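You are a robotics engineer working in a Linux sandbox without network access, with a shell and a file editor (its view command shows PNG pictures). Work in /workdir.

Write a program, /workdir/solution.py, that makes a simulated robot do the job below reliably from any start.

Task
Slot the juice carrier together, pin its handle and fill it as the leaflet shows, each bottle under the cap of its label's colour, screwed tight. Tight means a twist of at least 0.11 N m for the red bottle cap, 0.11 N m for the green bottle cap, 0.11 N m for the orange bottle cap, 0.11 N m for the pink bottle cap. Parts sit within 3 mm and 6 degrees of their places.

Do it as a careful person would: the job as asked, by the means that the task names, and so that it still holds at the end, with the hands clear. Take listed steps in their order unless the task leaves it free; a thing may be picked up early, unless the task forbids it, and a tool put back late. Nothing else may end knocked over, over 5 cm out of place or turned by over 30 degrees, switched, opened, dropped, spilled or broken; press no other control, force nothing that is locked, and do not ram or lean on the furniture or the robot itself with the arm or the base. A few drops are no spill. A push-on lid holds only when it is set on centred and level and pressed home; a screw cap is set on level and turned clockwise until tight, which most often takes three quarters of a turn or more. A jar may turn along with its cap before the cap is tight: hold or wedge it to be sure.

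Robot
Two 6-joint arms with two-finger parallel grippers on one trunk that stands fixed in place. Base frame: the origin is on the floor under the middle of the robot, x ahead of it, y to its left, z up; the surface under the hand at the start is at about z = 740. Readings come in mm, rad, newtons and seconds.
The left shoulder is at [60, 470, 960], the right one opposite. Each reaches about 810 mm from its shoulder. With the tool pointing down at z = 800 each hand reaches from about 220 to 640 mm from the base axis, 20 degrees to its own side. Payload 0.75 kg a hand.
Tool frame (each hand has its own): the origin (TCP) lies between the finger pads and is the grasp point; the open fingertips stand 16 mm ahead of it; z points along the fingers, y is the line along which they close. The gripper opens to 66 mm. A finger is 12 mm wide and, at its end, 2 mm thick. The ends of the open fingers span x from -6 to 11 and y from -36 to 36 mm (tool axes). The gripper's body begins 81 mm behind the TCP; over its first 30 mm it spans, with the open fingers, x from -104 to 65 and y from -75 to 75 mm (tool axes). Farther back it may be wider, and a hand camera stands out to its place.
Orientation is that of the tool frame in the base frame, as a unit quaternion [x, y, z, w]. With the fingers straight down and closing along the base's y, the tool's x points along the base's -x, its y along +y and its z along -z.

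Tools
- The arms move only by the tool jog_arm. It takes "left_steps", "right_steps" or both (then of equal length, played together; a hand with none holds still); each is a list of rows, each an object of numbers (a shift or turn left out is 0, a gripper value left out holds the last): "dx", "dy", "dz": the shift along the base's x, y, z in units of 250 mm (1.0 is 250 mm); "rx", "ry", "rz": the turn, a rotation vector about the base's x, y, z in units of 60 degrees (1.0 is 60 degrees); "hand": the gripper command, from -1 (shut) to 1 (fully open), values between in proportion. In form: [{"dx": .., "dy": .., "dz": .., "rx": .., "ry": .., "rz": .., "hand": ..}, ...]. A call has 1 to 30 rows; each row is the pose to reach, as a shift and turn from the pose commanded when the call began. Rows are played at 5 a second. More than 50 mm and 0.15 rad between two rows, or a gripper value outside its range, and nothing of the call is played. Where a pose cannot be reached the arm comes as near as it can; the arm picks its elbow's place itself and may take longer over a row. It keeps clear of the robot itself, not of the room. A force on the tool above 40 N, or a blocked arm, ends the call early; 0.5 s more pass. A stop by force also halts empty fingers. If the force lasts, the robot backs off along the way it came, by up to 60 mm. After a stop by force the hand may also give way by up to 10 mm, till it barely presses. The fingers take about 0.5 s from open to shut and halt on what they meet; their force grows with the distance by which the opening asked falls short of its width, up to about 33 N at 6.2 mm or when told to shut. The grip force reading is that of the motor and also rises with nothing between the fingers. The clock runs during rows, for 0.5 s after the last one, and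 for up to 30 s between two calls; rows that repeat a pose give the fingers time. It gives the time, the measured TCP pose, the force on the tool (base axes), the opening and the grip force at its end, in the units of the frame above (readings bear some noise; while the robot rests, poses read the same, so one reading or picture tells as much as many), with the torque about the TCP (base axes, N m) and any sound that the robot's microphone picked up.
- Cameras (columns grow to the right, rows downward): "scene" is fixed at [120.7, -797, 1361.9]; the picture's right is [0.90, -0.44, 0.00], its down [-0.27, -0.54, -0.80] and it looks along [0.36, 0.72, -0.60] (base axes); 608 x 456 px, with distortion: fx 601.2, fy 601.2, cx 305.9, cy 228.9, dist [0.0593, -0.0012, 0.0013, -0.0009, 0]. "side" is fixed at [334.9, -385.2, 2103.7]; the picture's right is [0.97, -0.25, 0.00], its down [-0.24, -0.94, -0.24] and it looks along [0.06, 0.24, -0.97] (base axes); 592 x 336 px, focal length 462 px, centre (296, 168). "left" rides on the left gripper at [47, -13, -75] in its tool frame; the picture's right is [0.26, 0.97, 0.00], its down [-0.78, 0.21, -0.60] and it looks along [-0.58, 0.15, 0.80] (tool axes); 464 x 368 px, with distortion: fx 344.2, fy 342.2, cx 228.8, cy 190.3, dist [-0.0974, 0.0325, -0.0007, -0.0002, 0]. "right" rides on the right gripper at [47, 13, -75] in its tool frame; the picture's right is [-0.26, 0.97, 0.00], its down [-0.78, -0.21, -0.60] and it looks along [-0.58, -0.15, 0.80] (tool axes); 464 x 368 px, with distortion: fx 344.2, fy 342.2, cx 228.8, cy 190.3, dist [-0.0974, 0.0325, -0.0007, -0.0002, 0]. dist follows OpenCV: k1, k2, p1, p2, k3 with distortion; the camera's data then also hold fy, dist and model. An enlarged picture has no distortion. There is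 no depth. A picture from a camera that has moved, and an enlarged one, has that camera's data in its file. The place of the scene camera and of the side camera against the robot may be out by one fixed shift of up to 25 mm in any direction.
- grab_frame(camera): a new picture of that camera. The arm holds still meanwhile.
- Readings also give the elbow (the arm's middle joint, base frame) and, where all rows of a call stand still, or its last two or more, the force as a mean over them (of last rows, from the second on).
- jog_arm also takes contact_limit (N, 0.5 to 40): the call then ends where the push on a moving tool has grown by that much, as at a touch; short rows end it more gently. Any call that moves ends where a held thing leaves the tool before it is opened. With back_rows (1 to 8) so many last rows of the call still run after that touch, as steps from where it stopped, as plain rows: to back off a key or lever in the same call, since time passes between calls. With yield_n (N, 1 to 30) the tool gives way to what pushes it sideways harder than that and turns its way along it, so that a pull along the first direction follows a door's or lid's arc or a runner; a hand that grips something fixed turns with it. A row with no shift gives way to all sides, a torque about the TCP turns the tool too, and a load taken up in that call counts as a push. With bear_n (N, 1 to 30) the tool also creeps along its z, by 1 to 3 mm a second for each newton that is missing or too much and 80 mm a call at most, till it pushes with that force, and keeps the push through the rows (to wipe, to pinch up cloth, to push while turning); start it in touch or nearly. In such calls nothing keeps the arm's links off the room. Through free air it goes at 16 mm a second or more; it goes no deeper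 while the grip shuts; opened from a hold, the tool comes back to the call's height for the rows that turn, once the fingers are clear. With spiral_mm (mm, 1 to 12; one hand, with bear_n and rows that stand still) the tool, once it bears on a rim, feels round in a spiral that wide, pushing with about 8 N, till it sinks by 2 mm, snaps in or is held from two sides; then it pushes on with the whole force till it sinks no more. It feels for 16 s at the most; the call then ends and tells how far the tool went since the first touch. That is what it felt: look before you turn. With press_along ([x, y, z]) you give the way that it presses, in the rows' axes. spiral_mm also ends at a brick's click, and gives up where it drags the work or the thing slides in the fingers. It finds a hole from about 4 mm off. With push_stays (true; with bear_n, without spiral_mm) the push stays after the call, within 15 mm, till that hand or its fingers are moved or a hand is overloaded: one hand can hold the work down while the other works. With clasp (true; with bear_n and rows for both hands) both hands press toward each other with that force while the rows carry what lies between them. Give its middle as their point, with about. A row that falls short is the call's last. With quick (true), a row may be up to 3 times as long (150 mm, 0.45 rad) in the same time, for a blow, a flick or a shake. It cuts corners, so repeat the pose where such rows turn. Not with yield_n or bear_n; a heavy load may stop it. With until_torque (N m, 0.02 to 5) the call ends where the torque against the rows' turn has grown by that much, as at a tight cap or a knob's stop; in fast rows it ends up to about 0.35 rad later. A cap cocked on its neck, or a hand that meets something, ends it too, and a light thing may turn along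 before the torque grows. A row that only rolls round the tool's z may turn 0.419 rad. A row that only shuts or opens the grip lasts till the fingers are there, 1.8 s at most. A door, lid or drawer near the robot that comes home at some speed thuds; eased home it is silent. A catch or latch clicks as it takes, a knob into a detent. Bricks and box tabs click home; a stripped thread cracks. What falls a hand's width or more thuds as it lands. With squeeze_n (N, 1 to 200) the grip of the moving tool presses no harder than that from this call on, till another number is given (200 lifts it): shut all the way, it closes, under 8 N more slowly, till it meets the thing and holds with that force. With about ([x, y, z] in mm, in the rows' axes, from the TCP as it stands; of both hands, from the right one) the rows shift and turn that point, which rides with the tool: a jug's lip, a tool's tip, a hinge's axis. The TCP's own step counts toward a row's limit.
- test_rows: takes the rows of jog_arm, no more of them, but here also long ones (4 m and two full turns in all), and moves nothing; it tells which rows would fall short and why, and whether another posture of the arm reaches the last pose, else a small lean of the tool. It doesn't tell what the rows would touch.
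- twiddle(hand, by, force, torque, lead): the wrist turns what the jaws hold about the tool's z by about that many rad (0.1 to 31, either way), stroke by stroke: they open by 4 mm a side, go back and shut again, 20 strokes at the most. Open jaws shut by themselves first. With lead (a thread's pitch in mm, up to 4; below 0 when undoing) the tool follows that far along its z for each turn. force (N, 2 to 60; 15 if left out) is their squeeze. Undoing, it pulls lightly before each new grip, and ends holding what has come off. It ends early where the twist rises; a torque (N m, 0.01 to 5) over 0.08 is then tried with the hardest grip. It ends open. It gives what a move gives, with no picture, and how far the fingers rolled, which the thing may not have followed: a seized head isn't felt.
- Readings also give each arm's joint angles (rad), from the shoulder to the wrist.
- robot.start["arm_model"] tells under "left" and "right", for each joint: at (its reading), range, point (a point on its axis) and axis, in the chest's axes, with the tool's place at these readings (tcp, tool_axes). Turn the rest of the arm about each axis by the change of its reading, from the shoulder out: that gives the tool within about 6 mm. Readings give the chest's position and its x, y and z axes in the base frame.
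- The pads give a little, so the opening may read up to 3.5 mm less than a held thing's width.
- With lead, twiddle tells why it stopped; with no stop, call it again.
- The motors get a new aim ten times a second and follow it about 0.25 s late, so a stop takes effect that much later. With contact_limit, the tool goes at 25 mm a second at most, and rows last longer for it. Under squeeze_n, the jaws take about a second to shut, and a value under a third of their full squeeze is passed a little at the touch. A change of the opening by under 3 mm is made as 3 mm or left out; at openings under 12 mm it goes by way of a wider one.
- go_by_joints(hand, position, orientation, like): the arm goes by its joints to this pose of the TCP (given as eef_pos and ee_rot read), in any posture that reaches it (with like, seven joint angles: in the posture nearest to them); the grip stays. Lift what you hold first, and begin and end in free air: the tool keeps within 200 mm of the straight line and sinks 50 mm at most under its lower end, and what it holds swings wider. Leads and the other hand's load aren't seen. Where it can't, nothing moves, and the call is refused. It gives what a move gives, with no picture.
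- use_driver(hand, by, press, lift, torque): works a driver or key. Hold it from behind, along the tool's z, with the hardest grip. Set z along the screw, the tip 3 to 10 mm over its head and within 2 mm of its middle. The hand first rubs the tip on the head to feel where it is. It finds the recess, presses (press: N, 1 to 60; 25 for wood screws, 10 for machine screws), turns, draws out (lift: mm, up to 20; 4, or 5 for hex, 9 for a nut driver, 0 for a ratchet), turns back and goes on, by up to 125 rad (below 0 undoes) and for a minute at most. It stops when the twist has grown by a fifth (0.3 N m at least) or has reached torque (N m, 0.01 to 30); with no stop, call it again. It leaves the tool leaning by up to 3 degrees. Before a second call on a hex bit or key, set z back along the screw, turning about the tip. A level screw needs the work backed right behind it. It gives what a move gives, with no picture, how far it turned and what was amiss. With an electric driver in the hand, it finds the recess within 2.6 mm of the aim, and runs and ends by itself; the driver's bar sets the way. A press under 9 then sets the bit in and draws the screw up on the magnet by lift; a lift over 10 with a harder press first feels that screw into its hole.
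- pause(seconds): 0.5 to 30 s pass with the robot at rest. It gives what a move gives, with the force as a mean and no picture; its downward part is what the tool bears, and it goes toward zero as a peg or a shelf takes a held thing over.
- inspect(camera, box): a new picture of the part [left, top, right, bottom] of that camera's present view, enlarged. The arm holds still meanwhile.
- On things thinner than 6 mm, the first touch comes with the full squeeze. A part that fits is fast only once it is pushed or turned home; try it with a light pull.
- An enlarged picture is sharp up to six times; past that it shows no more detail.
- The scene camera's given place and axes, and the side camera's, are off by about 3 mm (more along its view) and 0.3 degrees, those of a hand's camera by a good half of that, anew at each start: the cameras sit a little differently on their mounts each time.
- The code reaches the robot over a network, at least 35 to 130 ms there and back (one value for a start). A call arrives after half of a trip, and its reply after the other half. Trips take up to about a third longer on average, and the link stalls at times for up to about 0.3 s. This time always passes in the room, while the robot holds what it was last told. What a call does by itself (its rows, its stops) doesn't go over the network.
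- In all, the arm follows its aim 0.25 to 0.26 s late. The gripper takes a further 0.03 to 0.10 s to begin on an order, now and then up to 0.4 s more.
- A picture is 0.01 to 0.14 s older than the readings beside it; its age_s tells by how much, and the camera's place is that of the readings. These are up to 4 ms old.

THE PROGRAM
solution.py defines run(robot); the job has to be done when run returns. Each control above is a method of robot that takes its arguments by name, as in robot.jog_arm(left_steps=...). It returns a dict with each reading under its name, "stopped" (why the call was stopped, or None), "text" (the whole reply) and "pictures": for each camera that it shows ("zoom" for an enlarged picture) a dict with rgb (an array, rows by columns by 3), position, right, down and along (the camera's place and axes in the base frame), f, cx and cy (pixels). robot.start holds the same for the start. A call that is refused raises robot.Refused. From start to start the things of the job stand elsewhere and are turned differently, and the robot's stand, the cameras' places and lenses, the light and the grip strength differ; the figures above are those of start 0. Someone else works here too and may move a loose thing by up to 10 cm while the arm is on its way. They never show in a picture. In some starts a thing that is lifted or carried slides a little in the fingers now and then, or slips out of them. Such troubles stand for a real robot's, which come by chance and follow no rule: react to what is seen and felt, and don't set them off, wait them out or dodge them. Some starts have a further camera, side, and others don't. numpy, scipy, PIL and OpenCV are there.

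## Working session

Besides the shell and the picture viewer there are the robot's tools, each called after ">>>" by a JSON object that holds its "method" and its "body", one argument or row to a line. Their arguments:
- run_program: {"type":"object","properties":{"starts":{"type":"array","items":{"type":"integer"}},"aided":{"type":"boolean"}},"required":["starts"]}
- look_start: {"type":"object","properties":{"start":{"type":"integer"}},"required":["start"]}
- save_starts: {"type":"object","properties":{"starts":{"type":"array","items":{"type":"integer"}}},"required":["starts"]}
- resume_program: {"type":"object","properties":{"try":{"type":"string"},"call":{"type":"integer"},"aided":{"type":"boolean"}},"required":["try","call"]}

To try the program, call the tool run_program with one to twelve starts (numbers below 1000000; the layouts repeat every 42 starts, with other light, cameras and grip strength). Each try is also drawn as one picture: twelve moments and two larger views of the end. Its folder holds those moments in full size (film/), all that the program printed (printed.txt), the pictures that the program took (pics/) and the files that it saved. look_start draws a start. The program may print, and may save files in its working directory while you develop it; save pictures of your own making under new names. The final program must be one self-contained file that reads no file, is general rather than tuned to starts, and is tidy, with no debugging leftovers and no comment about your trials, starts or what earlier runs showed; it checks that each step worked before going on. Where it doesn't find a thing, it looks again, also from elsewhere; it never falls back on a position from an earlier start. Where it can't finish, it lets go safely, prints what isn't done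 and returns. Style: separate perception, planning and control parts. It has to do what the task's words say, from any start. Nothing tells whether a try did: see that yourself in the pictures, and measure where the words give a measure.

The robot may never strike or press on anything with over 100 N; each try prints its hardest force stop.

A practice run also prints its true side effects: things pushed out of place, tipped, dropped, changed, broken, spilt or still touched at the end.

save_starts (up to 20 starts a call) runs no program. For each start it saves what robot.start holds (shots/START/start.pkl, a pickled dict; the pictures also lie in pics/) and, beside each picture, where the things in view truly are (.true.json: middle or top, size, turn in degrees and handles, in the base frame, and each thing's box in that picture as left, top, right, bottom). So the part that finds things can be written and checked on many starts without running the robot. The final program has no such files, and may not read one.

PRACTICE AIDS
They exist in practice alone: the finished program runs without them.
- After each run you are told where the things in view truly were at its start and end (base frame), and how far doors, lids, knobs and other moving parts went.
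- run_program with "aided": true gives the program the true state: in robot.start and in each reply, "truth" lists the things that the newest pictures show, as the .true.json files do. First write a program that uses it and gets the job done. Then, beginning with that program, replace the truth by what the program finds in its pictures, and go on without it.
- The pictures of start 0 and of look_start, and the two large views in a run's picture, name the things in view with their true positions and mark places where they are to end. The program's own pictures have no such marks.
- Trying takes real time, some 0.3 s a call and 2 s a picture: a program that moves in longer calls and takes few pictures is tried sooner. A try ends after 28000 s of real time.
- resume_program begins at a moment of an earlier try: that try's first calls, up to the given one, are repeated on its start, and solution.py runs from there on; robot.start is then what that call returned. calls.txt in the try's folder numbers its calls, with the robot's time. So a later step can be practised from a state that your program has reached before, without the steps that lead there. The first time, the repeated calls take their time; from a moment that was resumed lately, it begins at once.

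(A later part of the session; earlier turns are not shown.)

```bash
cd /workdir && cat src/h_job.py
```

```text
from g_skills import *
# ======================================================================== the job

SURVEY = {'left': [(470, 330, .1, .25, 430), (590, 120, .45, .35, 450), (420, 20, .75, .2, 430), (270, 150, .9, 0, 400)],
          'right': [(400, 430, 0, .2, 430), (610, 320, .2, .35, 450), (560, 100, .5, .3, 450), (390, 60, .8, .15, 430),
                    (270, 220, .8, 0, 400)]}
STOCK = [(kind, colour) for kind in ROUND for colour in CELLS] + [('pin', None)] * 2
ATTEMPTS = 5


class Job(Worker):
    """The steps of the leaflet, each one checked."""

    def __init__(self, robot):
        super().__init__(robot)
        self.tours = 0

    def steps(self):
        """What is to be done, in order: (description, method, arguments)."""
        steps = [('finding the things', self.survey), ('bringing the floor within reach', self.prepare)]
        for k, (kind, place) in enumerate(BOARD_PLACES):
            steps.append((f'slotting in board {k + 1} ({kind})', self.fit_board, kind, place))
        for k, place in enumerate(PIN_PLACES):
            steps.append((f'bringing the hole for pin {k + 1} within reach', self.prepare))
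            steps.append((f'pushing pin {k + 1} home', self.fit_pin, place))
        steps.append(('bringing the cells within reach', self.prepare))
        steps += [(f'standing the {colour} bottle in its cell', self.fit_bottle, colour) for colour in CELLS]
        for colour in CELLS:
            steps += [(f'screwing the {colour} cap on', self.fit_cap, colour),
                      (f'tightening the {colour} cap', self.tighten_cap, colour),
                      (f'centring the {colour} bottle', self.centre_bottle, colour, 1.5)]
        steps += [(f'checking the {colour} bottle', self.centre_bottle, colour, 2.0) for colour in CELLS]
        return steps + [('taking the hands away', self.retire)]

    def carry_out(self, step, *arguments):
        """Does a step, setting things right and beginning anew as long as it goes wrong."""
        trouble = None
        for attempt in range(ATTEMPTS):
            try:
                if trouble:
                    self.recover(trouble, attempt)
                return step(*arguments)
            except Trouble as error:
                note('TROUBLE', attempt, repr(error), DEV['n'], traceback.extract_tb(error.__traceback__)[-2][2:3], traceback.extract_tb(error.__traceback__)[-1][2:3])  #dbg
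                trouble = error
        raise trouble

    def recover(self, trouble, attempt):
        held = self.busy and self.busy.held
        self.get_clear(keep=held and held.kind in BOARDS and attempt % 3)
        if self.scene:
            self.relocate(self.scene.carrier)
            if isinstance(trouble, Missing) and trouble.thing is not self.scene.carrier:
                self.reclaim(trouble.thing)
            if isinstance(trouble, OutOfReach):
                self.get_clear()
                self.prepare(leave=True)

    def give_up(self):
        """Sets down what is in the hand and takes the hands away, as far as that can be done."""
        for _ in range(3):
            try:
                return self.get_clear()
            except Trouble as trouble:
                print(f'Could not get clear: {trouble}.')

    # -------------------------------------------------------------------- getting to know the scene

    def sight_floor(self, view):
        """Adds what a view shows of the bare floor to the calibration; tells whether it showed."""
        shape, T = SHAPES['floor'], flat(*self.calibration.places[-1])
        for rough in (False, True)[self.calibration.count(view.camera) < 3:]:
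            if rough:
                T = find_floor([view], around(T, 110), yaw_of(T) + steps(.25, .08))
                if T is None:
                    return False
                T = seek([view], shape, T, [steps(24, 4), steps(24, 4), 0, 0, 0, steps(.16, .04)])
            T = seek([view], shape, T, [steps(7.5, 1.5), steps(7.5, 1.5), steps(4, 4), 0, 0, steps(.03, .015)])
            fit = Fit(shape, T, spread(10, 3))
            view.doubt = spread(0, 0)
            align([view], [fit], reach=4)
            if fit.match > .5:
                self.calibration.add(view, fit)
                misses = self.calibration.solve()
                note('calib', view.camera, rough, fit.match, misses[-1], self.calibration.places[-1])  #dbg
                return True
        dump(self, 'nofloor', [view], [fit], [T])  #dbg
        return False

    def tour(self, arm, postures):
        """Pictures from the hand's camera at each of the postures, the nearest one first."""
        postures = [q for q in postures if np.isfinite(q).all()]
        while postures:
            self.go(arm, postures.pop(np.argmin([np.abs(q - arm.q).max() for q in postures])))
            yield self.eyes.snap(arm.side)

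    def survey_postures(self, arm):
        """Postures that between them show all of the table, from other sides each time."""
        s, swerve = SIDES[arm.side], (0, .4, -.4, .2, -.2)[self.tours // 2 % 5]
        self.tours += 1
        return [arm.chain.solve(arm.chain.looking_at(np.array([x, -s * y, TABLE + 10]), (azimuth + swerve) * s,
                                                     tilt + abs(swerve) / 4, distance))
                for x, y, azimuth, tilt, distance in SURVEY[arm.side]]

    def survey(self):
        """Calibrates arms and cameras on the carrier's floor and finds all things."""
        self.calibration.forget()
        eyes = [view.given[:3, 3] for view in self.eyes.wide.values()]
        for arm in self.arms.values():
            arm.rest = plan_rest(arm.chain, eyes)
            arm.jump(arm.rest)
        views = self.eyes.overview()
        for arm in self.arms.values():
            views += self.tour(arm, self.survey_postures(arm))
        floor = find_floor(views)
        if floor is None:
            raise Trouble('the floor of the carrier is not to be seen')
        self.calibration.places = [np.r_[floor[:2, 3], yaw_of(floor)]]
        closer = []
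        for arm in reversed(self.arms.values()):
            for view in self.tour(arm, plan_calibration(arm.chain, np.r_[floor[:2, 3], TABLE + DECK], 8)):
                self.sight_floor(view)
                closer.append(view)
            if self.calibration.count(arm.side) < 4:
                raise Trouble(f'the {arm.side} hand could not be calibrated')
        self.retire()
        floor = flat(*self.calibration.places[-1])
        for view in self.eyes.close_ups(apply(floor, SHAPES['floor'].corners), margin=35):
            self.sight_floor(view)
        views = [self.eyes.place(view) for view in views if self.calibration.count(view.camera)]
        closer = [self.eyes.place(view) for view in closer]
        try:
            self.scene = self.take_stock(views, closer)
        except Trouble:
            for arm in self.arms.values():
                views += self.tour(arm, self.survey_postures(arm))
            self.scene = self.take_stock(views, closer)
        self.eyes.wide = {camera: view for camera, view in self.eyes.wide.items() if self.calibration.count(camera)}

    def take_stock(self, views, closer):
        things = [Thing('floor', flat(*self.calibration.places[-1]))]
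        rack = find_rack(views + closer, solids(things))
        if not rack:
            raise Trouble('the rack of boards is not to be seen')
        things += rack
        things += filter(None, [find_leaflet(views, solids(things))])
        views = views + closer
        for kind, colour in STOCK:
            thing, sure = find_loose(views, kind, colour, solids(things))
            note('found', thing, sure, thing and thing.T[:2, 3])  #dbg
            if sure < .3:
                raise Trouble(f'a {kind} is not to be seen')
            things.append(thing)
        label = label_side(views, things[0].T, solids(things))
        note('label', label)  #dbg
        if label < 0:
            things[0].T = things[0].T @ spin(Z * np.pi)
        front, left = find_table(views, things)
        things += find_strangers(views, things) + [Thing('stand', flat(0, 0))]
        dump(self, 'stock', views[:2], [Fit(t.shape, t.T, spread(0, 0)) for t in things], [])  #dbg
        return Scene(things, front, left)

    def searches(self, point):
        """More and more pictures of the table round a point, and at last of all of it, each with its area."""
        self.retire()
        point, others = np.r_[point[:2], TABLE + 10], self.obstacles(self.arms['right'])
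        area, points = around(shift(point), 130), point + np.vstack([ring(r, 0) for r in (50, 110)])
        yield self.eyes.overview() + self.eyes.close_ups(points, margin=30), area
        sights = []
        for arm in sorted(self.arms.values(), key=lambda arm: np.linalg.norm(arm.chain.shoulder - point)) * 2:
            T = plan_view(arm.chain, point, points, 110, others, sights)
            if T is not None:
                self.go(arm, arm.chain.solve(T))
                sights.append(unit(point - (T @ arm.chain.mount)[:3, 3]))
                yield [self.eyes.snap(arm.side)], area
        for arm in self.arms.values():
            yield list(self.tour(arm, self.survey_postures(arm))), WORK_AREA

    def relocate(self, thing):
        """Looks for a thing that is not where it was."""
        others, views = self.scene.solids([thing] + self.scene.cargo * (thing is self.scene.carrier)), []
        for more, area in self.searches(thing.T[:3, 3]):
            views += more
            if thing.loose:
                found, sure = find_loose(views, thing.kind, thing.colour, others, area)
                T = found.T if sure > .42 else None
            else:
                fit = locate(views, thing, others, (4.5, 16, 120) if thing is self.scene.carrier else (4.5, 16))
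                T, sure = levelled(thing, fit.T) if fit.match > MATCH[thing.kind] else None, fit.match
            dump(self, f'relocate {thing}', more[:3], [] if T is None else [Fit(thing.shape, T, spread(0, 0))], [thing.T], sure=sure)  #dbg
            if T is not None:
                self.scene.move(thing, T)
                return
        raise Trouble(f'the {thing} is nowhere to be seen')

    def reclaim(self, thing):
        """Looks on the table for a thing that has gone missing; failing that it may be where it was bound for."""
        self.scene.unload(thing)
        thing.T = thing.home
        try:
            self.relocate(thing)
        except Trouble:
            if thing.bound_for is None:
                raise
            thing.T = self.scene.carrier.T @ thing.bound_for
            self.scene.load(thing)

    def refresh(self):
        """Makes sure by the fixed cameras that the loose things still stand where they stood."""
        views = self.eyes.overview()
        for thing in self.scene.loose([arm.held for arm in self.arms.values()]):
            others = self.scene.solids([thing])
            clear = [view for view in views if view.sees(thing.points(), others).mean() > .85]
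            if clear and colour_at(clear, thing, thing.T, others) < .15:
                note('moved?', thing, [v.camera for v in clear])  #dbg
                self.relocate(thing)

    # -------------------------------------------------------------------- moving things

    def park(self, thing, takers=tuple(SIDES), keep_out=None, sweeps=(), grip=None, depth=0):
        """Sets a loose thing aside, where one of the takers can fetch it."""
        def berth():
            found = plan_parking(self.scene, self.chains, thing, takers, keep_out, sweeps, grip)
            if not found:
                raise OutOfReach(f'there is no room to set the {thing} down')
            return found

        keep_out = keep_out or Thing('carrier', self.scene.carrier.T).hulls()
        self.let_go(self.transfer(thing, berth, None, keep_out, depth + 1))

    def make_way(self, sweeps, but, keep_out=None, depth=0):
        """Sets aside one loose thing that is in the hand's way; tells whether there was any."""
        blockers = in_the_way(sweeps, self.scene.loose(but))
        if blockers:
            keep_out = keep_out or Thing('carrier', self.scene.carrier.T).hulls()
            self.park(blockers[0], keep_out=keep_out, sweeps=sweeps, depth=depth)
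        return bool(blockers)

    def transfer(self, thing, berth_of, host, keep_out=None, depth=0):
        """Brings a thing to its berth, clearing the way or changing hands if need be; gives the arm that holds it."""
        arm = self.busy_with(thing)
        if arm:
            berth = berth_of()
            plan = plan_transfer(self.scene, {arm.side: arm.chain}, thing, berth, inv(arm.in_hand))
            if plan:
                self.put(plan, berth, host)
                return arm
            self.put_back(arm)
        for _ in range(7):
            berth = berth_of()
            plan = plan_transfer(self.scene, self.chains, thing, berth)
            note('plan', thing, plan and (plan.side, plan.cost, lean_of(plan.grip @ DOWN) / DEG, plan.opening, plan.short, in_the_way(plan.sweeps, self.scene.loose([thing]))))  #dbg
            if plan is None:
                takers = takers_of(self.scene, self.chains, thing, berth)
                if not (takers and thing.loose) or depth:
                    raise OutOfReach(f'the place for the {thing} is out of reach')
                self.park(thing, takers, grip=berth.grips and berth.grips[0][0])
            elif depth > 1 or not self.make_way(plan.sweeps, [thing], keep_out, depth):
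                thing.home, thing.bound_for = thing.T, host and inv(self.scene.carrier.T) @ plan.goal @ plan.turn
                if self.take(thing, plan):
                    self.put(plan, berth, host)
                    return self.arms[plan.side]
                self.relocate(thing)
        raise Trouble(f'no way was found to move the {thing}')

    def reach(self, paths, widths, costs, but):
        """Chooses among ways to work at the carrier and clears the chosen one; gives the arm and the choice."""
        for _ in range(5):
            plan = plan_reach(self.scene, self.chains, paths, widths, costs, but)
            note('reach', plan and plan[:3])  #dbg
            if plan is None:
                break
            if not self.make_way(plan.sweeps, but):
                return self.arms[plan.side], plan.choice
        raise OutOfReach(f'the {but[0]} cannot be reached')

    def clear_site(self, site, keep_out=()):
        """Sets aside, as far as there is room, the things that the carrier would shut in at a site."""
        for thing in trapped(self.scene, self.chains, site):
            note('trapped', thing)  #dbg
            try:
                self.park(thing, keep_out=Thing('carrier', site).hulls() + list(keep_out))
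            except OutOfReach:
                continue

    def move_carrier(self, site, jobs, margin):
        """Slides the carrier to a site, near enough for some jobs; tells whether there was a way."""
        scene, cleared = self.scene, False
        for _ in range(10):
            here = scene.carrier.T
            within = all(np.isfinite(job_cost(scene, self.chains, here[None], job)) for job in jobs)
            if alike(site, here, 8, 5) and within:
                self.clear_site(here)
                return True
            plan = None if alike(site, here, 2, 1) else plan_drag(scene, self.chains, site, margin)
            note('drag plan', plan and (plan.side, plan.cost, len(plan.sites), plan.blockers))  #dbg
            if plan is None:
                break
            swept = [hull.moved(T) for T in plan.sites[::3] for hull in footprint(12)]
            if plan.blockers:
                self.park(plan.blockers[0], keep_out=swept + Thing('carrier', site).hulls(), sweeps=plan.sweeps)
            elif not cleared:
                self.clear_site(site, swept)
                cleared = True
            elif not self.drag(plan):
                self.relocate(scene.carrier)
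        return False

    # -------------------------------------------------------------------- the steps of the leaflet

    def prepare(self, leave=False):
        """Brings the carrier to where the coming steps are within reach, if that is worth it or must be."""
        self.refresh()
        now, *later = jobs_ahead(self.scene, self.chains)
        margin = 45 if self.scene.all('handle') else 25
        for site in rank_sites(self.scene, self.chains, now, later, margin, leave):
            note('site', site[:2, 3], yaw_of(site) / DEG, 'from', self.scene.carrier.T[:2, 3], yaw_of(self.scene.carrier.T) / DEG)  #dbg
            try:
                if self.move_carrier(site, now, margin):
                    return
            except OutOfReach:
                continue
        raise Trouble('the carrier cannot be brought within reach')

    def bring(self, part, host, place):
        """Takes a part to its place against a host, unless it is in the carrier already."""
        if part not in self.scene.cargo:
            if not self.busy_with(part):
                self.refresh()
            arm = self.transfer(part, lambda: berth_for(part.kind, host.T, place), host)
            self.scene.load(part)
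            self.let_go(arm)

    def misfit(self, part, place):
        """Looks at a part in the carrier; gives its twist from its place."""
        if not self.busy:
            self.watch(part)
        at = self.seating(self.busy, part)[1]
        off = min((untwist(inv(place @ turn) @ at) for turn in likenesses(part.kind)), key=lambda x: abs(x[5]))
        note('MISFIT', part, off)  #dbg
        return off

    def watch(self, thing):
        """Brings a hand's camera to where it sees a thing."""
        points = thing.points()
        for arm in sorted(self.arms.values(), key=lambda arm: np.linalg.norm(arm.chain.shoulder - points[0])):
            T = plan_view(arm.chain, points.mean(0), points, 50, self.scene.solids([thing]))
            if T is not None:
                return self.go(arm, arm.chain.solve(T))
        raise Trouble(f'there is no view of the {thing}')

    def fit_board(self, kind, place):
        board = self.scene.first(kind)
        self.bring(board, self.scene.carrier, place)
        for _ in range(4):
            off = self.misfit(board, place)
            if np.linalg.norm(off[:3]) < 2.2 and np.linalg.norm(off[3:]) < 3.5 * DEG:
                return self.scene.build_in(board, place)
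            paths, costs = tap_paths(board)
            arm, choice = self.reach(paths, (0, 0, 0), costs, [board])
            self.tap(arm, paths[choice])
        raise Trouble(f'the {kind} board does not sit in its place')

    def fit_pin(self, place):
        scene = self.scene
        berth = berth_for('pin', scene.carrier.T, place)

        def cost(pin):
            plan = pin.loose and plan_transfer(scene, self.chains, pin, berth)
            return plan.cost if plan else np.inf if pin.loose else -1

        pin, above = min(scene.all('pin'), key=cost), 3.7
        self.bring(pin, scene.carrier, place)
        for _ in range(5):
            off = self.misfit(pin, place)
            if off[0] < -1.8:
                paths, widths, costs = squeeze_paths(place)
                arm, choice = self.reach(scene.carrier.T @ paths, widths, costs, [pin])
                above = self.squeeze(arm, pin, place, choice, above)
            elif abs(off[3]) > 4 * DEG:
                paths, widths, costs = square_paths(place)
                arm, choice = self.reach(scene.carrier.T @ paths, widths, costs, [pin])
                self.roll(arm, pin, place, paths[choice])
            else:
                return scene.build_in(pin, place)
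        raise Trouble('the pin does not sit in its place')

    def fit_bottle(self, colour):
        bottle = self.scene.first('bottle', colour)
        self.bring(bottle, self.scene.carrier, CELLS[colour])
        off = self.misfit(bottle, CELLS[colour])
        if np.abs(off[:2]).max() > 6 or abs(off[2]) > 3:
            raise Trouble(f'the {bottle} does not stand in its cell')
        bottle.T = self.scene.carrier.T @ CELLS[colour] @ shift(*off[:2], 0)

    def view_cap(self, colour):
        """Looks at a cap from where it can be turned.

        Gives the arm and the plan for that, and the poses of the cell and of the cap as this arm sees them.
        """
        bottle, cap = self.scene.first('bottle', colour), self.scene.first('cap', colour)
        plan = plan_strokes(self.scene, self.chains, bottle, cap)
        if plan is None:
            raise OutOfReach(f'the {cap} cannot be turned')
        arm = self.arms[plan.side]
        above = flat(*cap.T[:2, 3], plan.start - plan.sweep / 2, cap.T[2, 3]) @ plan.rim @ shift(0, 0, -APPROACH)
        self.hover(arm, above, RIM_OPENING + 3)
        carrier, at = self.seating(arm, cap)
        bottle.T[:2, 3] = cap.T[:2, 3]
        DEV['colour'] = colour  #dbg
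        note('cap at', at[:3, 3] - CELLS[colour][:3, 3] - Z * CAP_DOWN, lean_of(at) / DEG, 'strokes', plan.side, plan.cost, lean_of(plan.rim @ DOWN) / DEG, plan.sweep / DEG)  #dbg
        spy_cap(self, arm, 'view')  #dbg
        return arm, plan, carrier @ CELLS[colour], carrier @ at

    def fit_cap(self, colour):
        cap = self.scene.first('cap', colour)
        self.bring(cap, self.scene.first('bottle', colour), shift(0, 0, CAP_SET))
        arm, plan, cell, seen = self.view_cap(colour)
        self.run_down(arm, plan, seen[:3, 3], RUN_DOWN)
        arm, plan, cell, seen = self.view_cap(colour)
        if (inv(cell) @ seen)[2, 3] > CAP_DOWN + 2 or lean_of(seen) > 8 * DEG:
            raise Trouble(f'the {cap} does not screw down')

    def tighten_cap(self, colour):
        """Stands the bottle in the outer corner of its cell, which keeps it from tipping, and wrings its cap."""
        bottle, cap = self.scene.first('bottle', colour), self.scene.first('cap', colour)
        arm, plan, cell, seen = self.view_cap(colour)
        outward = self.scene.carrier.T[:3, :3] @ (np.sign(CELLS[colour][:3, 3]) * [1, 1, 0])
        corner = cell[:3, 3] + 3.5 * outward
        self.nudge(arm, plan, seen[:3, 3], corner)
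        cap.T[:2, 3] = corner[:2]
        self.tighten(arm, plan, bottle, cap, unit(outward))

    def centre_bottle(self, colour, tolerance):
        for _ in range(4):
            arm, plan, cell, seen = self.view_cap(colour)
            if np.linalg.norm((seen - cell)[:2, 3]) < tolerance:
                return
            self.nudge(arm, plan, seen[:3, 3], cell[:3, 3])
            self.scene.first('cap', colour).T[:2, 3] = cell[:2, 3]
        raise Trouble(f'the {colour} bottle does not stand in the middle of its cell')


def run(robot):
    job = Job(robot)
    steps = job.steps()
    for k, (description, *step) in enumerate(steps):
        try:
            job.carry_out(*step)
        except Trouble as trouble:
            print(f'Stopped at {description}: {trouble}.')
            job.give_up()
            print('Not done: ' + ', '.join(description for description, *_ in steps[k:]) + '.')
            return
    print('The carrier is built, pinned and filled, and its caps are tight.')
```

```bash
cd /workdir && cat src/g_skills.py
```

```text
from f_control import *
# ======================================================================== skills

IN_HAND_DOUBT = {'cross': spread([2, .4, 2], [1.2, 2.5, .7]), 'side': spread([2, .4, 2], [1.2, 2.5, .7]),
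                 'handle': spread([2, .4, 2], [1, 2, .7]), 'pin': spread([1.5, .4, 1.2], [1, 1.5, 1]),
                 'bottle': spread([1.5, .4, 2], [1.2, 3, 0]), 'cap': spread([1.5, .4, 1.5], [2, 3, 0])}
SEAT_DOUBT = {'pin': spread([2, .3, .3], [8, 1, .7]), 'bottle': spread([2, 2, .7], 0),
              'cap': spread([2.5, 2.5, 1.5], [2, 2, 0])}
RUN_DOWN = 600 * DEG    # the turn that takes a cap down its thread with some to spare
TIGHT = .11             # N m that a cap has to take
WRING = .28             # N m at which a stroke is ended
SQUASH = .7             # how far a pressed cap and the fingertips give


def levelled(thing, T):
    """The pose of a thing that stands upright on what it stood on before."""
    return flat(*T[:2, 3], yaw_of(T), thing.T[2, 3])


class Worker:
    """Both arms and the cameras at work on a scene."""

    def __init__(self, robot):
        self.link, self.calibration = Link(robot), Calibration()
        self.arms = {side: Arm(self.link, side, self.calibration) for side in SIDES}
        self.eyes = Eyes(self.link, self.arms, self.calibration)
        self.scene = None
        self.busy = None            # the arm that is over the table

    @property
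    def chains(self):
        return self.calibration.chains

    def busy_with(self, thing):
        """The arm that holds a thing, if any."""
        return next((arm for arm in self.arms.values() if arm.held is thing), None)

    def obstacles(self, arm):
        if self.scene:
            return self.scene.solids([arm.held])
        leaflet = SHAPES['leaflet'].hulls[0].corners * [1, 3, 1]
        return [block((150, 900), (-700, 700), (TABLE, TABLE + 145), 50), Hull.round(apply(flat(575, 0), leaflet), 50)]

    # -------------------------------------------------------------------- travel

    def go(self, arm, q):
        """Takes an arm to joint angles by a clear way, once the other one is at rest."""
        if self.busy not in (None, arm):
            self.retire()
        parts = gripper(arm.width) + ([h.moved(arm.in_hand) for h in arm.held.shape.hulls] if arm.held else [])
        corners = np.isfinite(q).all() and plan_route(arm.chain, arm.q, q, parts, self.obstacles(arm), arm.rest)
        if corners is None or corners is False:
            raise Trouble('there is no clear way for the hand')
        self.busy = arm
        stopped = corners and arm.travel(corners, 28 if arm.held else 42)
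        if stopped:
            raise Trouble(f'the {arm.side} arm was stopped on its way: {stopped}')
        self.resume(arm)

    def hover(self, arm, T, opening):
        """Takes the open hand to a pose."""
        if self.busy not in (None, arm):
            self.retire()
        near = self.busy and clearance(gripper(max(opening, arm.width)), arm.T, self.obstacles(arm)) < 4
        if not near:
            arm.grip(opening)
        self.go(arm, arm.chain.solve(T))
        if near:
            arm.grip(opening)

    def retire(self):
        """Folds the arm that is over the table back to its rest."""
        if self.busy:
            self.go(self.busy, self.busy.rest)
            self.busy = None

    def draw_back(self, arm, distance=APPROACH):
        """Pulls the empty hand back along its fingers, as far as the arm's reach allows."""
        start = arm.chain.tool(arm.target)
        for back, up in ((distance, 0), (distance * .7, 0), (distance * .3, distance * .5), (0, distance * .6)):
            T = shift(Z * up) @ start @ shift(0, 0, -back)
            if np.isfinite(arm.chain.solve(T)).all():
                arm.glide(between(start, T, .3), 4, free=False)
                arm.glide(T, 12, free=False)
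                break
        self.resume(arm)

    def resume(self, arm):
        """Gets an arm that has been stopped back in step with the robot's aim, once it is in free air."""
        if not arm.in_step and not arm.held and clearance(gripper(arm.width), arm.T, self.obstacles(arm)) > 8:
            arm.jump(arm.q)
            note('resumed', DEV['t'], arm.miss(arm.chain.tool(arm.target)))  #dbg

    # -------------------------------------------------------------------- looking closely

    def views_of(self, arm, points, but=()):
        return [self.eyes.snap(arm.side)] + self.eyes.close_ups(points, self.scene.solids(but))

    def sight(self, arm, thing):
        """Looks at a thing from where the hand is; gives its pose as this arm sees it, or None."""
        others = self.scene.solids([thing])
        views = self.views_of(arm, thing.points(), [thing])
        fit = locate(views, thing, others)
        colour = colour_at(views, thing, fit.T, others) if thing.loose else 1
        dump(self, f'sight {thing}', views, [fit], [thing.T], colour=colour)  #dbg
        return fit.T if fit.match > MATCH[thing.kind] and colour > .3 else None

    def sight_load(self, arm, host, goal):
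        """Looks at the held thing and the host that it is to go into; gives the host's pose as this arm sees it."""
        thing = arm.held
        T = arm.T @ arm.in_hand
        views = self.views_of(arm, np.vstack([thing.points(T), thing.points(goal)]), [thing, host])
        others = self.scene.solids([thing, host])

        def fitted(T, at):
            fits = [Fit(thing.shape, T, IN_HAND_DOUBT[thing.kind])]
            if host:
                turns = [1, 1, 0] if host.kind in ROUND else [.3, .3, 1.2]
                fits.append(Fit(host.shape, at, spread([2.5, 2.5, 1.2], turns)))
            align(views, fits, others, 4)
            return fits

        fits = fitted(T, host and host.T)
        if fits[0].match < .88 or host and fits[1].match < MATCH[host.kind] + .15:
            pads = apply(inv(arm.in_hand), [PAD, 0, TIP - 6])
            slid = seek(views, thing.shape, T, [steps(8, 2), 0, steps(10, 2), 0, steps(.3, .04), 0],
                        others + (host.hulls() if host else []), pads)
            again = fitted(slid, host and locate(views, host, others + [h.moved(slid) for h in thing.shape.hulls]).T)
            note('again', *[f.match for f in fits + again], untwist(inv(T) @ again[0].T))  #dbg
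            fits = [b if b.match > a.match + .06 else a for a, b in zip(fits, again)]
        dump(self, f'load {thing}', views, fits, [T] + ([host.T] if host else []))  #dbg
        if fits[0].match < .4:
            raise Trouble(f'the {thing} is not where it was in the hand')
        arm.in_hand = inv(arm.T) @ fits[0].T
        if host and fits[1].match < MATCH[host.kind] - .05:
            raise Missing(host)
        return fits[-1].T

    def seating(self, arm, thing):
        """Looks how a thing sits in the carrier.

        Gives the carrier's pose as this arm sees it, and the thing's pose against the carrier.
        """
        carrier = self.scene.carrier
        views = self.views_of(arm, thing.points(), [thing])
        others = self.scene.solids([thing, carrier])
        base = locate(views, carrier, others + thing.hulls())
        ways = {'pin': [steps(12, 1.5), 0, 0, steps(.3, .1), 0, 0], 'bottle': [steps(4, 2), steps(4, 2), 0, 0, 0, 0],
                'cap': [steps(8, 2), steps(8, 2), steps(4, 2), 0, 0, 0]}
        axes = ways.get(thing.kind, [0, 0, steps(14, 2) + 8, 0, steps(.09, .03), 0])
        T = seek(views, thing.shape, base.T @ inv(carrier.T) @ thing.T, axes,
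                 others + [h.moved(base.T) for h in carrier.shape.hulls])
        fit = Fit(thing.shape, T, SEAT_DOUBT.get(thing.kind, spread(2, 2)))
        align(views, [fit, base], others, 2.5)
        dump(self, f'seat {thing}', views, [fit, base], [thing.T, carrier.T])  #dbg
        if base.match < MATCH['floor'] - .05:
            raise Missing(carrier)
        self.scene.move_carrier(levelled(carrier, base.T))
        if fit.match < MATCH[thing.kind] - .1:
            raise Missing(thing)
        thing.T = carrier.T @ inv(base.T) @ fit.T
        return base.T, inv(base.T) @ fit.T

    # -------------------------------------------------------------------- taking and putting

    def close_in(self, arm, T):
        """Brings the open fingers down their own axis to a pose."""
        for back in (28, 16, 8, 3, 0):
            there = T @ shift(0, 0, -back)
            arm.glide(there, 6 if back > 10 else 3)
            if back == 16:
                arm.settle(there, 1.0, 2, T[:3, 2])
            if (there[:3, 3] - arm.T[:3, 3]) @ T[:3, 2] > 5:
                arm.glide(T @ shift(0, 0, -APPROACH), free=False)
                raise Trouble('the fingers met something on their way in')
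        arm.settle(T, .9, 2)
        note('close_in miss', arm.miss(T) @ T[:3, :3])  #dbg

    def take(self, thing, plan):
        """Picks a thing up; False if it is no longer where it was."""
        arm = self.arms[plan.side]

        def tool(lean):
            return thing.T @ plan.likeness @ leaning(thing.kind, lean) @ plan.grip

        self.hover(arm, tool(plan.lean) @ shift(0, 0, -APPROACH), plan.opening)
        seen = self.sight(arm, thing)
        if seen is None:
            return False
        stand, thing.T = levelled(thing, seen), seen
        self.close_in(arm, tool(plan.lean))
        if plan.lean and thing.kind in BOARDS:
            arm.glide(tool(plan.lean / 4), 5, opening=10)
        arm.grip(0)
        note('width', arm.width)  #dbg
        off = untwist(plan.grip @ inv(arm.T) @ thing.T @ plan.likeness)
        thing.T = stand @ plan.likeness
        if not arm.holds(thing.kind):
            raise Missing(thing)
        arm.held, arm.in_hand = thing, inv(plan.grip) @ twist(off * [1, 0, 1, 0, 1, 0])
        start = arm.chain.tool(arm.target)
        arm.glide(shift(Z * 12) @ start, 3, free=False)
        arm.glide(shift(Z * 25) @ start, 7)
        return True

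    def advance(self, arm, way, mouth, stop, circle=0.0):
        """Moves the held thing along its way till it is there or held up; gives the distance that is left.

        It may go in circles through the mouth, so as to find it.
        """
        outward = unit(way(1)[:3, 3] - way(0)[:3, 3])

        def left():
            return arm.miss(way(0)) @ outward

        distance = left()
        while distance > stop and left() - distance < 4:
            if circle and distance < mouth + 2.5:
                side = unit(np.cross(outward, Z if abs(outward[2]) < .7 else X))
                turns = [circle * min(1, k / 3, (22 - k) / 3) * rot(outward * k * .9) @ side for k in range(1, 23)]
                tools = [shift(off) @ way(d) for off, d in zip(turns, np.linspace(mouth, mouth - 5, len(turns)))]
                arm.follow(arm.chain.solve(np.array(tools)), False, exact=True)
                distance, circle = mouth - 5, 0
            else:
                distance = max(distance - (3 if distance > mouth - 6 else 5), stop)
                arm.glide(way(distance), 2, free=distance > mouth + 1.5)
            if distance > mouth - 6 or distance <= stop or left() - distance > 2: note('   adv', distance, left(), arm.miss(way(left())))  #dbg
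        return left()

    def press(self, arm, force):
        """Pushes down with a force that grows and eases off again."""
        for share in (.5, 1, 0):
            arm.follow([arm.target] * 2, False, -Z * force * share)

    def put(self, plan, berth, host):
        """Brings the held thing into its berth, which rides with a host or else is on the table."""
        arm = self.arms[plan.side]
        thing = arm.held
        place = inv(host.T) @ plan.goal if host else None
        goal = plan.goal

        def way(distance):
            return goal @ berth.offset(distance) @ plan.turn @ inv(arm.in_hand)

        def look():
            nonlocal goal
            seen = self.sight_load(arm, host, goal)
            if host:
                goal = seen @ place
                self.scene.move(host, levelled(host, seen))

        def enter(attempt):
            if host or attempt:
                arm.glide(way(berth.mouth + 6), 5)
                look()
            arm.glide(way(berth.mouth + 4), 4)
            arm.settle(way(berth.mouth + 4), .7, 3, unit(way(1)[:3, 3] - way(0)[:3, 3]))
            pinning = host and thing.kind == 'pin'
            circle = min(attempt + pinning, 2) * 1.3 if host else 0
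            left = self.advance(arm, way, berth.mouth, plan.short, circle)
            if pinning:
                look()
                left = -(inv(goal) @ arm.T @ arm.in_hand)[0, 3] - 1.5
                note('pin off', (inv(goal) @ arm.T @ arm.in_hand)[:3, 3])  #dbg
            if left > plan.short + 4.5:
                arm.glide(way(berth.mouth + 8), 4, free=False)
            return left <= plan.short + 4.5

        self.go(arm, arm.chain.solve(way(berth.distances[-1])))
        try:
            look()
            if not any(enter(attempt) for attempt in range(5)):
                raise Trouble(f'the {thing} does not go in')
        except Trouble:
            if arm.held:
                arm.glide(way(berth.distances[-1]), 4, free=False)
            raise
        if not plan.short and thing.kind != 'pin':
            self.press(arm, 4)
        thing.T = goal @ plan.turn if host else levelled(thing, arm.T @ arm.in_hand)

    def put_back(self, arm):
        """Returns the held thing to where it was taken from."""
        home = arm.held.T @ inv(arm.in_hand)
        self.go(arm, arm.chain.solve(shift(Z * 25) @ home))
        arm.settle(shift(Z * 20) @ home)
        self.advance(arm, lambda height: shift(Z * height) @ home, 14, 0)
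        self.let_go(arm)

    def let_go(self, arm):
        arm.grip(THICKNESS[arm.held.kind] + 6)
        arm.held = None
        self.draw_back(arm)

    def get_clear(self, keep=False):
        """Brings the working hand out of whatever it was at; what it holds, it keeps or puts back."""
        arm = self.busy
        if arm and arm.held and not keep:
            self.put_back(arm)
        elif arm and not arm.held:
            if arm.width > arm.opening + 1.5:
                arm.grip(arm.width + 7)
            if clearance(gripper(arm.width), arm.T, self.obstacles(arm)) < 15:
                self.draw_back(arm)
        self.retire()

    # -------------------------------------------------------------------- pushing, squeezing, turning

    def tap(self, arm, path):
        """Presses a board down with the shut fingertips."""
        self.hover(arm, path[0], 0)
        arm.glide(path[1], 6)
        self.advance(arm, lambda distance: shift(0, 0, distance) @ path[2], 3, -12)
        self.press(arm, 8)
        arm.glide(path[0], 6, free=False)

    def squeeze(self, arm, pin, place, choice, above):
        """Pushes a pin home between the fingers, the far one on the back of the fork.

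        The fingertips keep above the pin's axis, so as to let its end out; gives how far above they had best be.
        """
        def tool(span, height):
            return carrier @ squeezing(place, choice, FORK_Y - span / 2, height)

        carrier = self.scene.carrier.T
        self.hover(arm, tool(59, APPROACH), 66)
        carrier, at = self.seating(arm, pin)
        span = FORK_Y - at[1, 3] + PIN_HEAD / 2
        note('span', span)  #dbg
        through = PIN_HEAD + PIN_SHAFT
        if span > through + 3:
            self.close_in(arm, tool(span, -2))
            arm.glide(tool(through, -2), 2, free=False, opening=through - 5, squeeze_n=30)
            arm.grip(through - 5, 30)
            note('squeezed', arm.width)  #dbg
            arm.grip(arm.width + 9)
        else:
            arm.grip(through + 9)
            self.close_in(arm, tool(through - 4, above))
        for _ in range(2):
            arm.glide(tool(through - 4, above), 3)
            arm.settle(tool(through - 4, above), .8, 2)
            arm.grip(PIN_SPAN - 7, 30)
            excess = arm.width - PIN_SPAN
            note('squeezed', arm.width, above, arm.miss(tool(through - 4, above)))  #dbg
            arm.grip(through + 7)
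            above += 1.2 * np.sign(excess) * (abs(excess) > 1.6)
            if excess < 1.6:
                break
        self.draw_back(arm)
        pin.T = self.scene.carrier.T @ place @ rolled(place, PIN_ROLL)
        return above

    def roll(self, arm, pin, place, path):
        """Takes a pin that is home by its head and rolls it square; the path is given against the carrier."""
        self.hover(arm, self.scene.carrier.T @ path[0], 24)
        carrier, at = self.seating(arm, pin)
        grip = inv(place @ rolled(place, PIN_ROLL)) @ path[2]
        roll = untwist(inv(place) @ at)[3] * np.sign(place[0, 3])
        note('roll', roll / DEG)  #dbg
        self.close_in(arm, carrier @ place @ rolled(place, np.clip(roll, 8 * DEG, 28 * DEG)) @ grip)
        arm.grip(0)
        note('width', arm.width)  #dbg
        arm.glide(carrier @ place @ rolled(place, DEG) @ grip, 8, free=False)
        arm.grip(20)
        self.draw_back(arm)
        pin.T = self.scene.carrier.T @ place

    def swing(self, arm, axis, grip, start, end, step=7 * DEG, **options):
        """Carries a grip round an upright axis from one yaw to another."""
        yaws = np.linspace(start, end, int(abs(end - start) / step) + 2)
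        tools = np.array([flat(*axis[:2], yaw, axis[2]) @ grip for yaw in np.r_[yaws, end]])
        return arm.follow(arm.chain.solve(tools), **options)

    def grip_cap(self, arm):
        arm.grip(0)
        if not arm.holds('cap'):
            raise Trouble('the fingers missed the cap')

    def run_down(self, arm, plan, axis, turn):
        """Turns a cap by its rim, stroke by stroke, pressing the bottle on its floor."""
        start, end, lowest = plan.start, plan.start - plan.sweep, axis[2] - 3.5
        self.close_in(arm, flat(*axis[:2], (start + end) / 2, axis[2]) @ plan.rim)
        for stroke in range(round(turn / plan.sweep)):
            self.swing(arm, axis, plan.rim, end if stroke else (start + end) / 2, start)
            self.grip_cap(arm)
            self.swing(arm, axis, plan.rim, start, end, free=False, push=-Z * 9)
            arm.follow([arm.target] * 2, False)
            arm.grip(RIM_OPENING)
            axis = np.r_[axis[:2], max(axis[2] - THREAD * plan.sweep, lowest)]
            spy_cap(self, arm, f'rim {stroke}')  #dbg
        self.swing(arm, axis, plan.rim, end, (start + end) / 2)
        self.draw_back(arm)

    def nudge(self, arm, plan, axis, goal):
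        """Lifts a bottle a little by its cap, which is at an axis, and sets it down with its foot at a goal."""
        tool = flat(*axis[:2], plan.start - plan.sweep / 2, axis[2]) @ plan.rim
        self.close_in(arm, tool)
        self.grip_cap(arm)
        foot = axis - Z * CAP_DOWN
        arm.in_hand = shift(apply(inv(arm.T), foot) * [1, 0, 1])
        arm.held = Thing('cap', shift(foot))
        there = pose(tool[:3, :3], np.r_[goal[:2], foot[2]]) @ inv(arm.in_hand)
        try:
            arm.glide(shift(Z * 10) @ tool, 3, free=False)
            arm.glide(shift(Z * 10) @ there, 3)
            arm.glide(shift(Z * 2) @ there, 2)
            arm.settle(shift(Z * 2) @ there, .7, 3)
            note('nudge miss', arm.miss(shift(Z * 2) @ there), 'by', goal[:2] - axis[:2])  #dbg
        except Missing:
            raise Trouble('the bottle slipped out of the fingers') from None
        finally:
            arm.held = None
            arm.grip(RIM_OPENING)
        self.draw_back(arm)
        spy_cap(self, arm, 'nudged')  #dbg

    def wring(self, arm, plan, axis, push):
        """One stroke with the fingertips pressed on a cap's top, which pins the bottle to its floor.

        Gives the height of the cap and the twist (N m) that the wrist met.
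        """
        sweep = min(plan.sweep, 36 * DEG)
        start = plan.start - (plan.sweep - sweep) / 2

        def tool(yaw, up=0):
            return flat(*axis[:2], yaw, axis[2] + up) @ plan.top

        arm.glide(tool(start + 5 * DEG, 7), 12)
        arm.glide(tool(start, 4), 4)
        arm.settle(tool(start, 4), .8, 2, Z)
        idle = arm.twist
        arm.glide(tool(start), 2, free=False)
        if arm.follow([arm.target] * 7, False, np.outer([.2, .4, .6, .8, .9, 1, 1], push)):
            arm.glide(tool(start, 7), 3)
            return None
        height = axis[2] + arm.miss(tool(start))[2]
        stopped = self.swing(arm, axis, plan.top, start, start - sweep, 3 * DEG, free=False, push=push, exact=True,
                             until_torque=WRING)
        met = WRING if stopped and 'torque' in stopped else idle - arm.twist
        note('   wring', height, idle, met, stopped and stopped[:50], arm.miss(tool(start - sweep)), np.array(self.link.readings[arm.side + '_ft_force']))  #dbg
        arm.glide(tool(yaw_of(arm.T @ inv(plan.top)), 7), 2.5, free=False)
        return height, met

    def tighten(self, arm, plan, bottle, cap, towards):
        """Wrings a cap till it sinks no more and resists."""
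        arm.grip(TOP_OPENING)
        force, level, heights, twists = 18.0, None, [], []
        for _ in range(16):
            seen = self.sight(arm, cap)
            if seen is None:
                raise Trouble(f'the {cap} is not to be seen on its bottle')
            cap.T[:2, 3] = bottle.T[:2, 3] = seen[:2, 3]
            level = level or seen[2, 3]
            result = self.wring(arm, plan, np.r_[seen[:2, 3], level], (.2 * towards - Z) * force)
            spy_cap(self, arm, f'top {force} {level:.1f}')  #dbg
            if result is None:
                force -= 2
                continue
            heights.append(result[0])
            twists.append(result[1])
            level += np.clip(result[0] + SQUASH - level, -1.5, 1.5)
            if len(heights) > 3 and np.mean(heights[-4:-2]) - np.mean(heights[-2:]) < .3 \
                    and np.sort(twists[-4:])[-2] > TIGHT + .05:
                return self.draw_back(arm, 30)
        raise Trouble(f'the {cap} does not get tight')

    def drag(self, plan):
        """Slides the carrier over the table; False if it is not where it should be."""
        arm, carrier = self.arms[plan.side], self.scene.carrier
        self.hover(arm, carrier.T @ plan.grip @ shift(0, 0, -APPROACH), plan.opening)
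        seen = self.sight(arm, carrier)
        if seen is None:
            return False
        self.close_in(arm, seen @ plan.grip)
        arm.grip(0)
        note('width', arm.width)  #dbg
        hold = inv(levelled(carrier, seen)) @ arm.T
        stopped = arm.follow(arm.chain.solve(np.concatenate([plan.sites[1:], plan.sites[-1:]]) @ hold), False)
        note('drag', stopped, untwist(inv(plan.sites[-1] @ hold) @ arm.T))  #dbg
        self.scene.move_carrier(levelled(carrier, arm.T @ inv(hold)))
        arm.grip(plan.opening)
        self.draw_back(arm)
        seen = self.sight(arm, carrier)
        if seen is not None:
            self.scene.move_carrier(levelled(carrier, seen))
        return seen is not None
```

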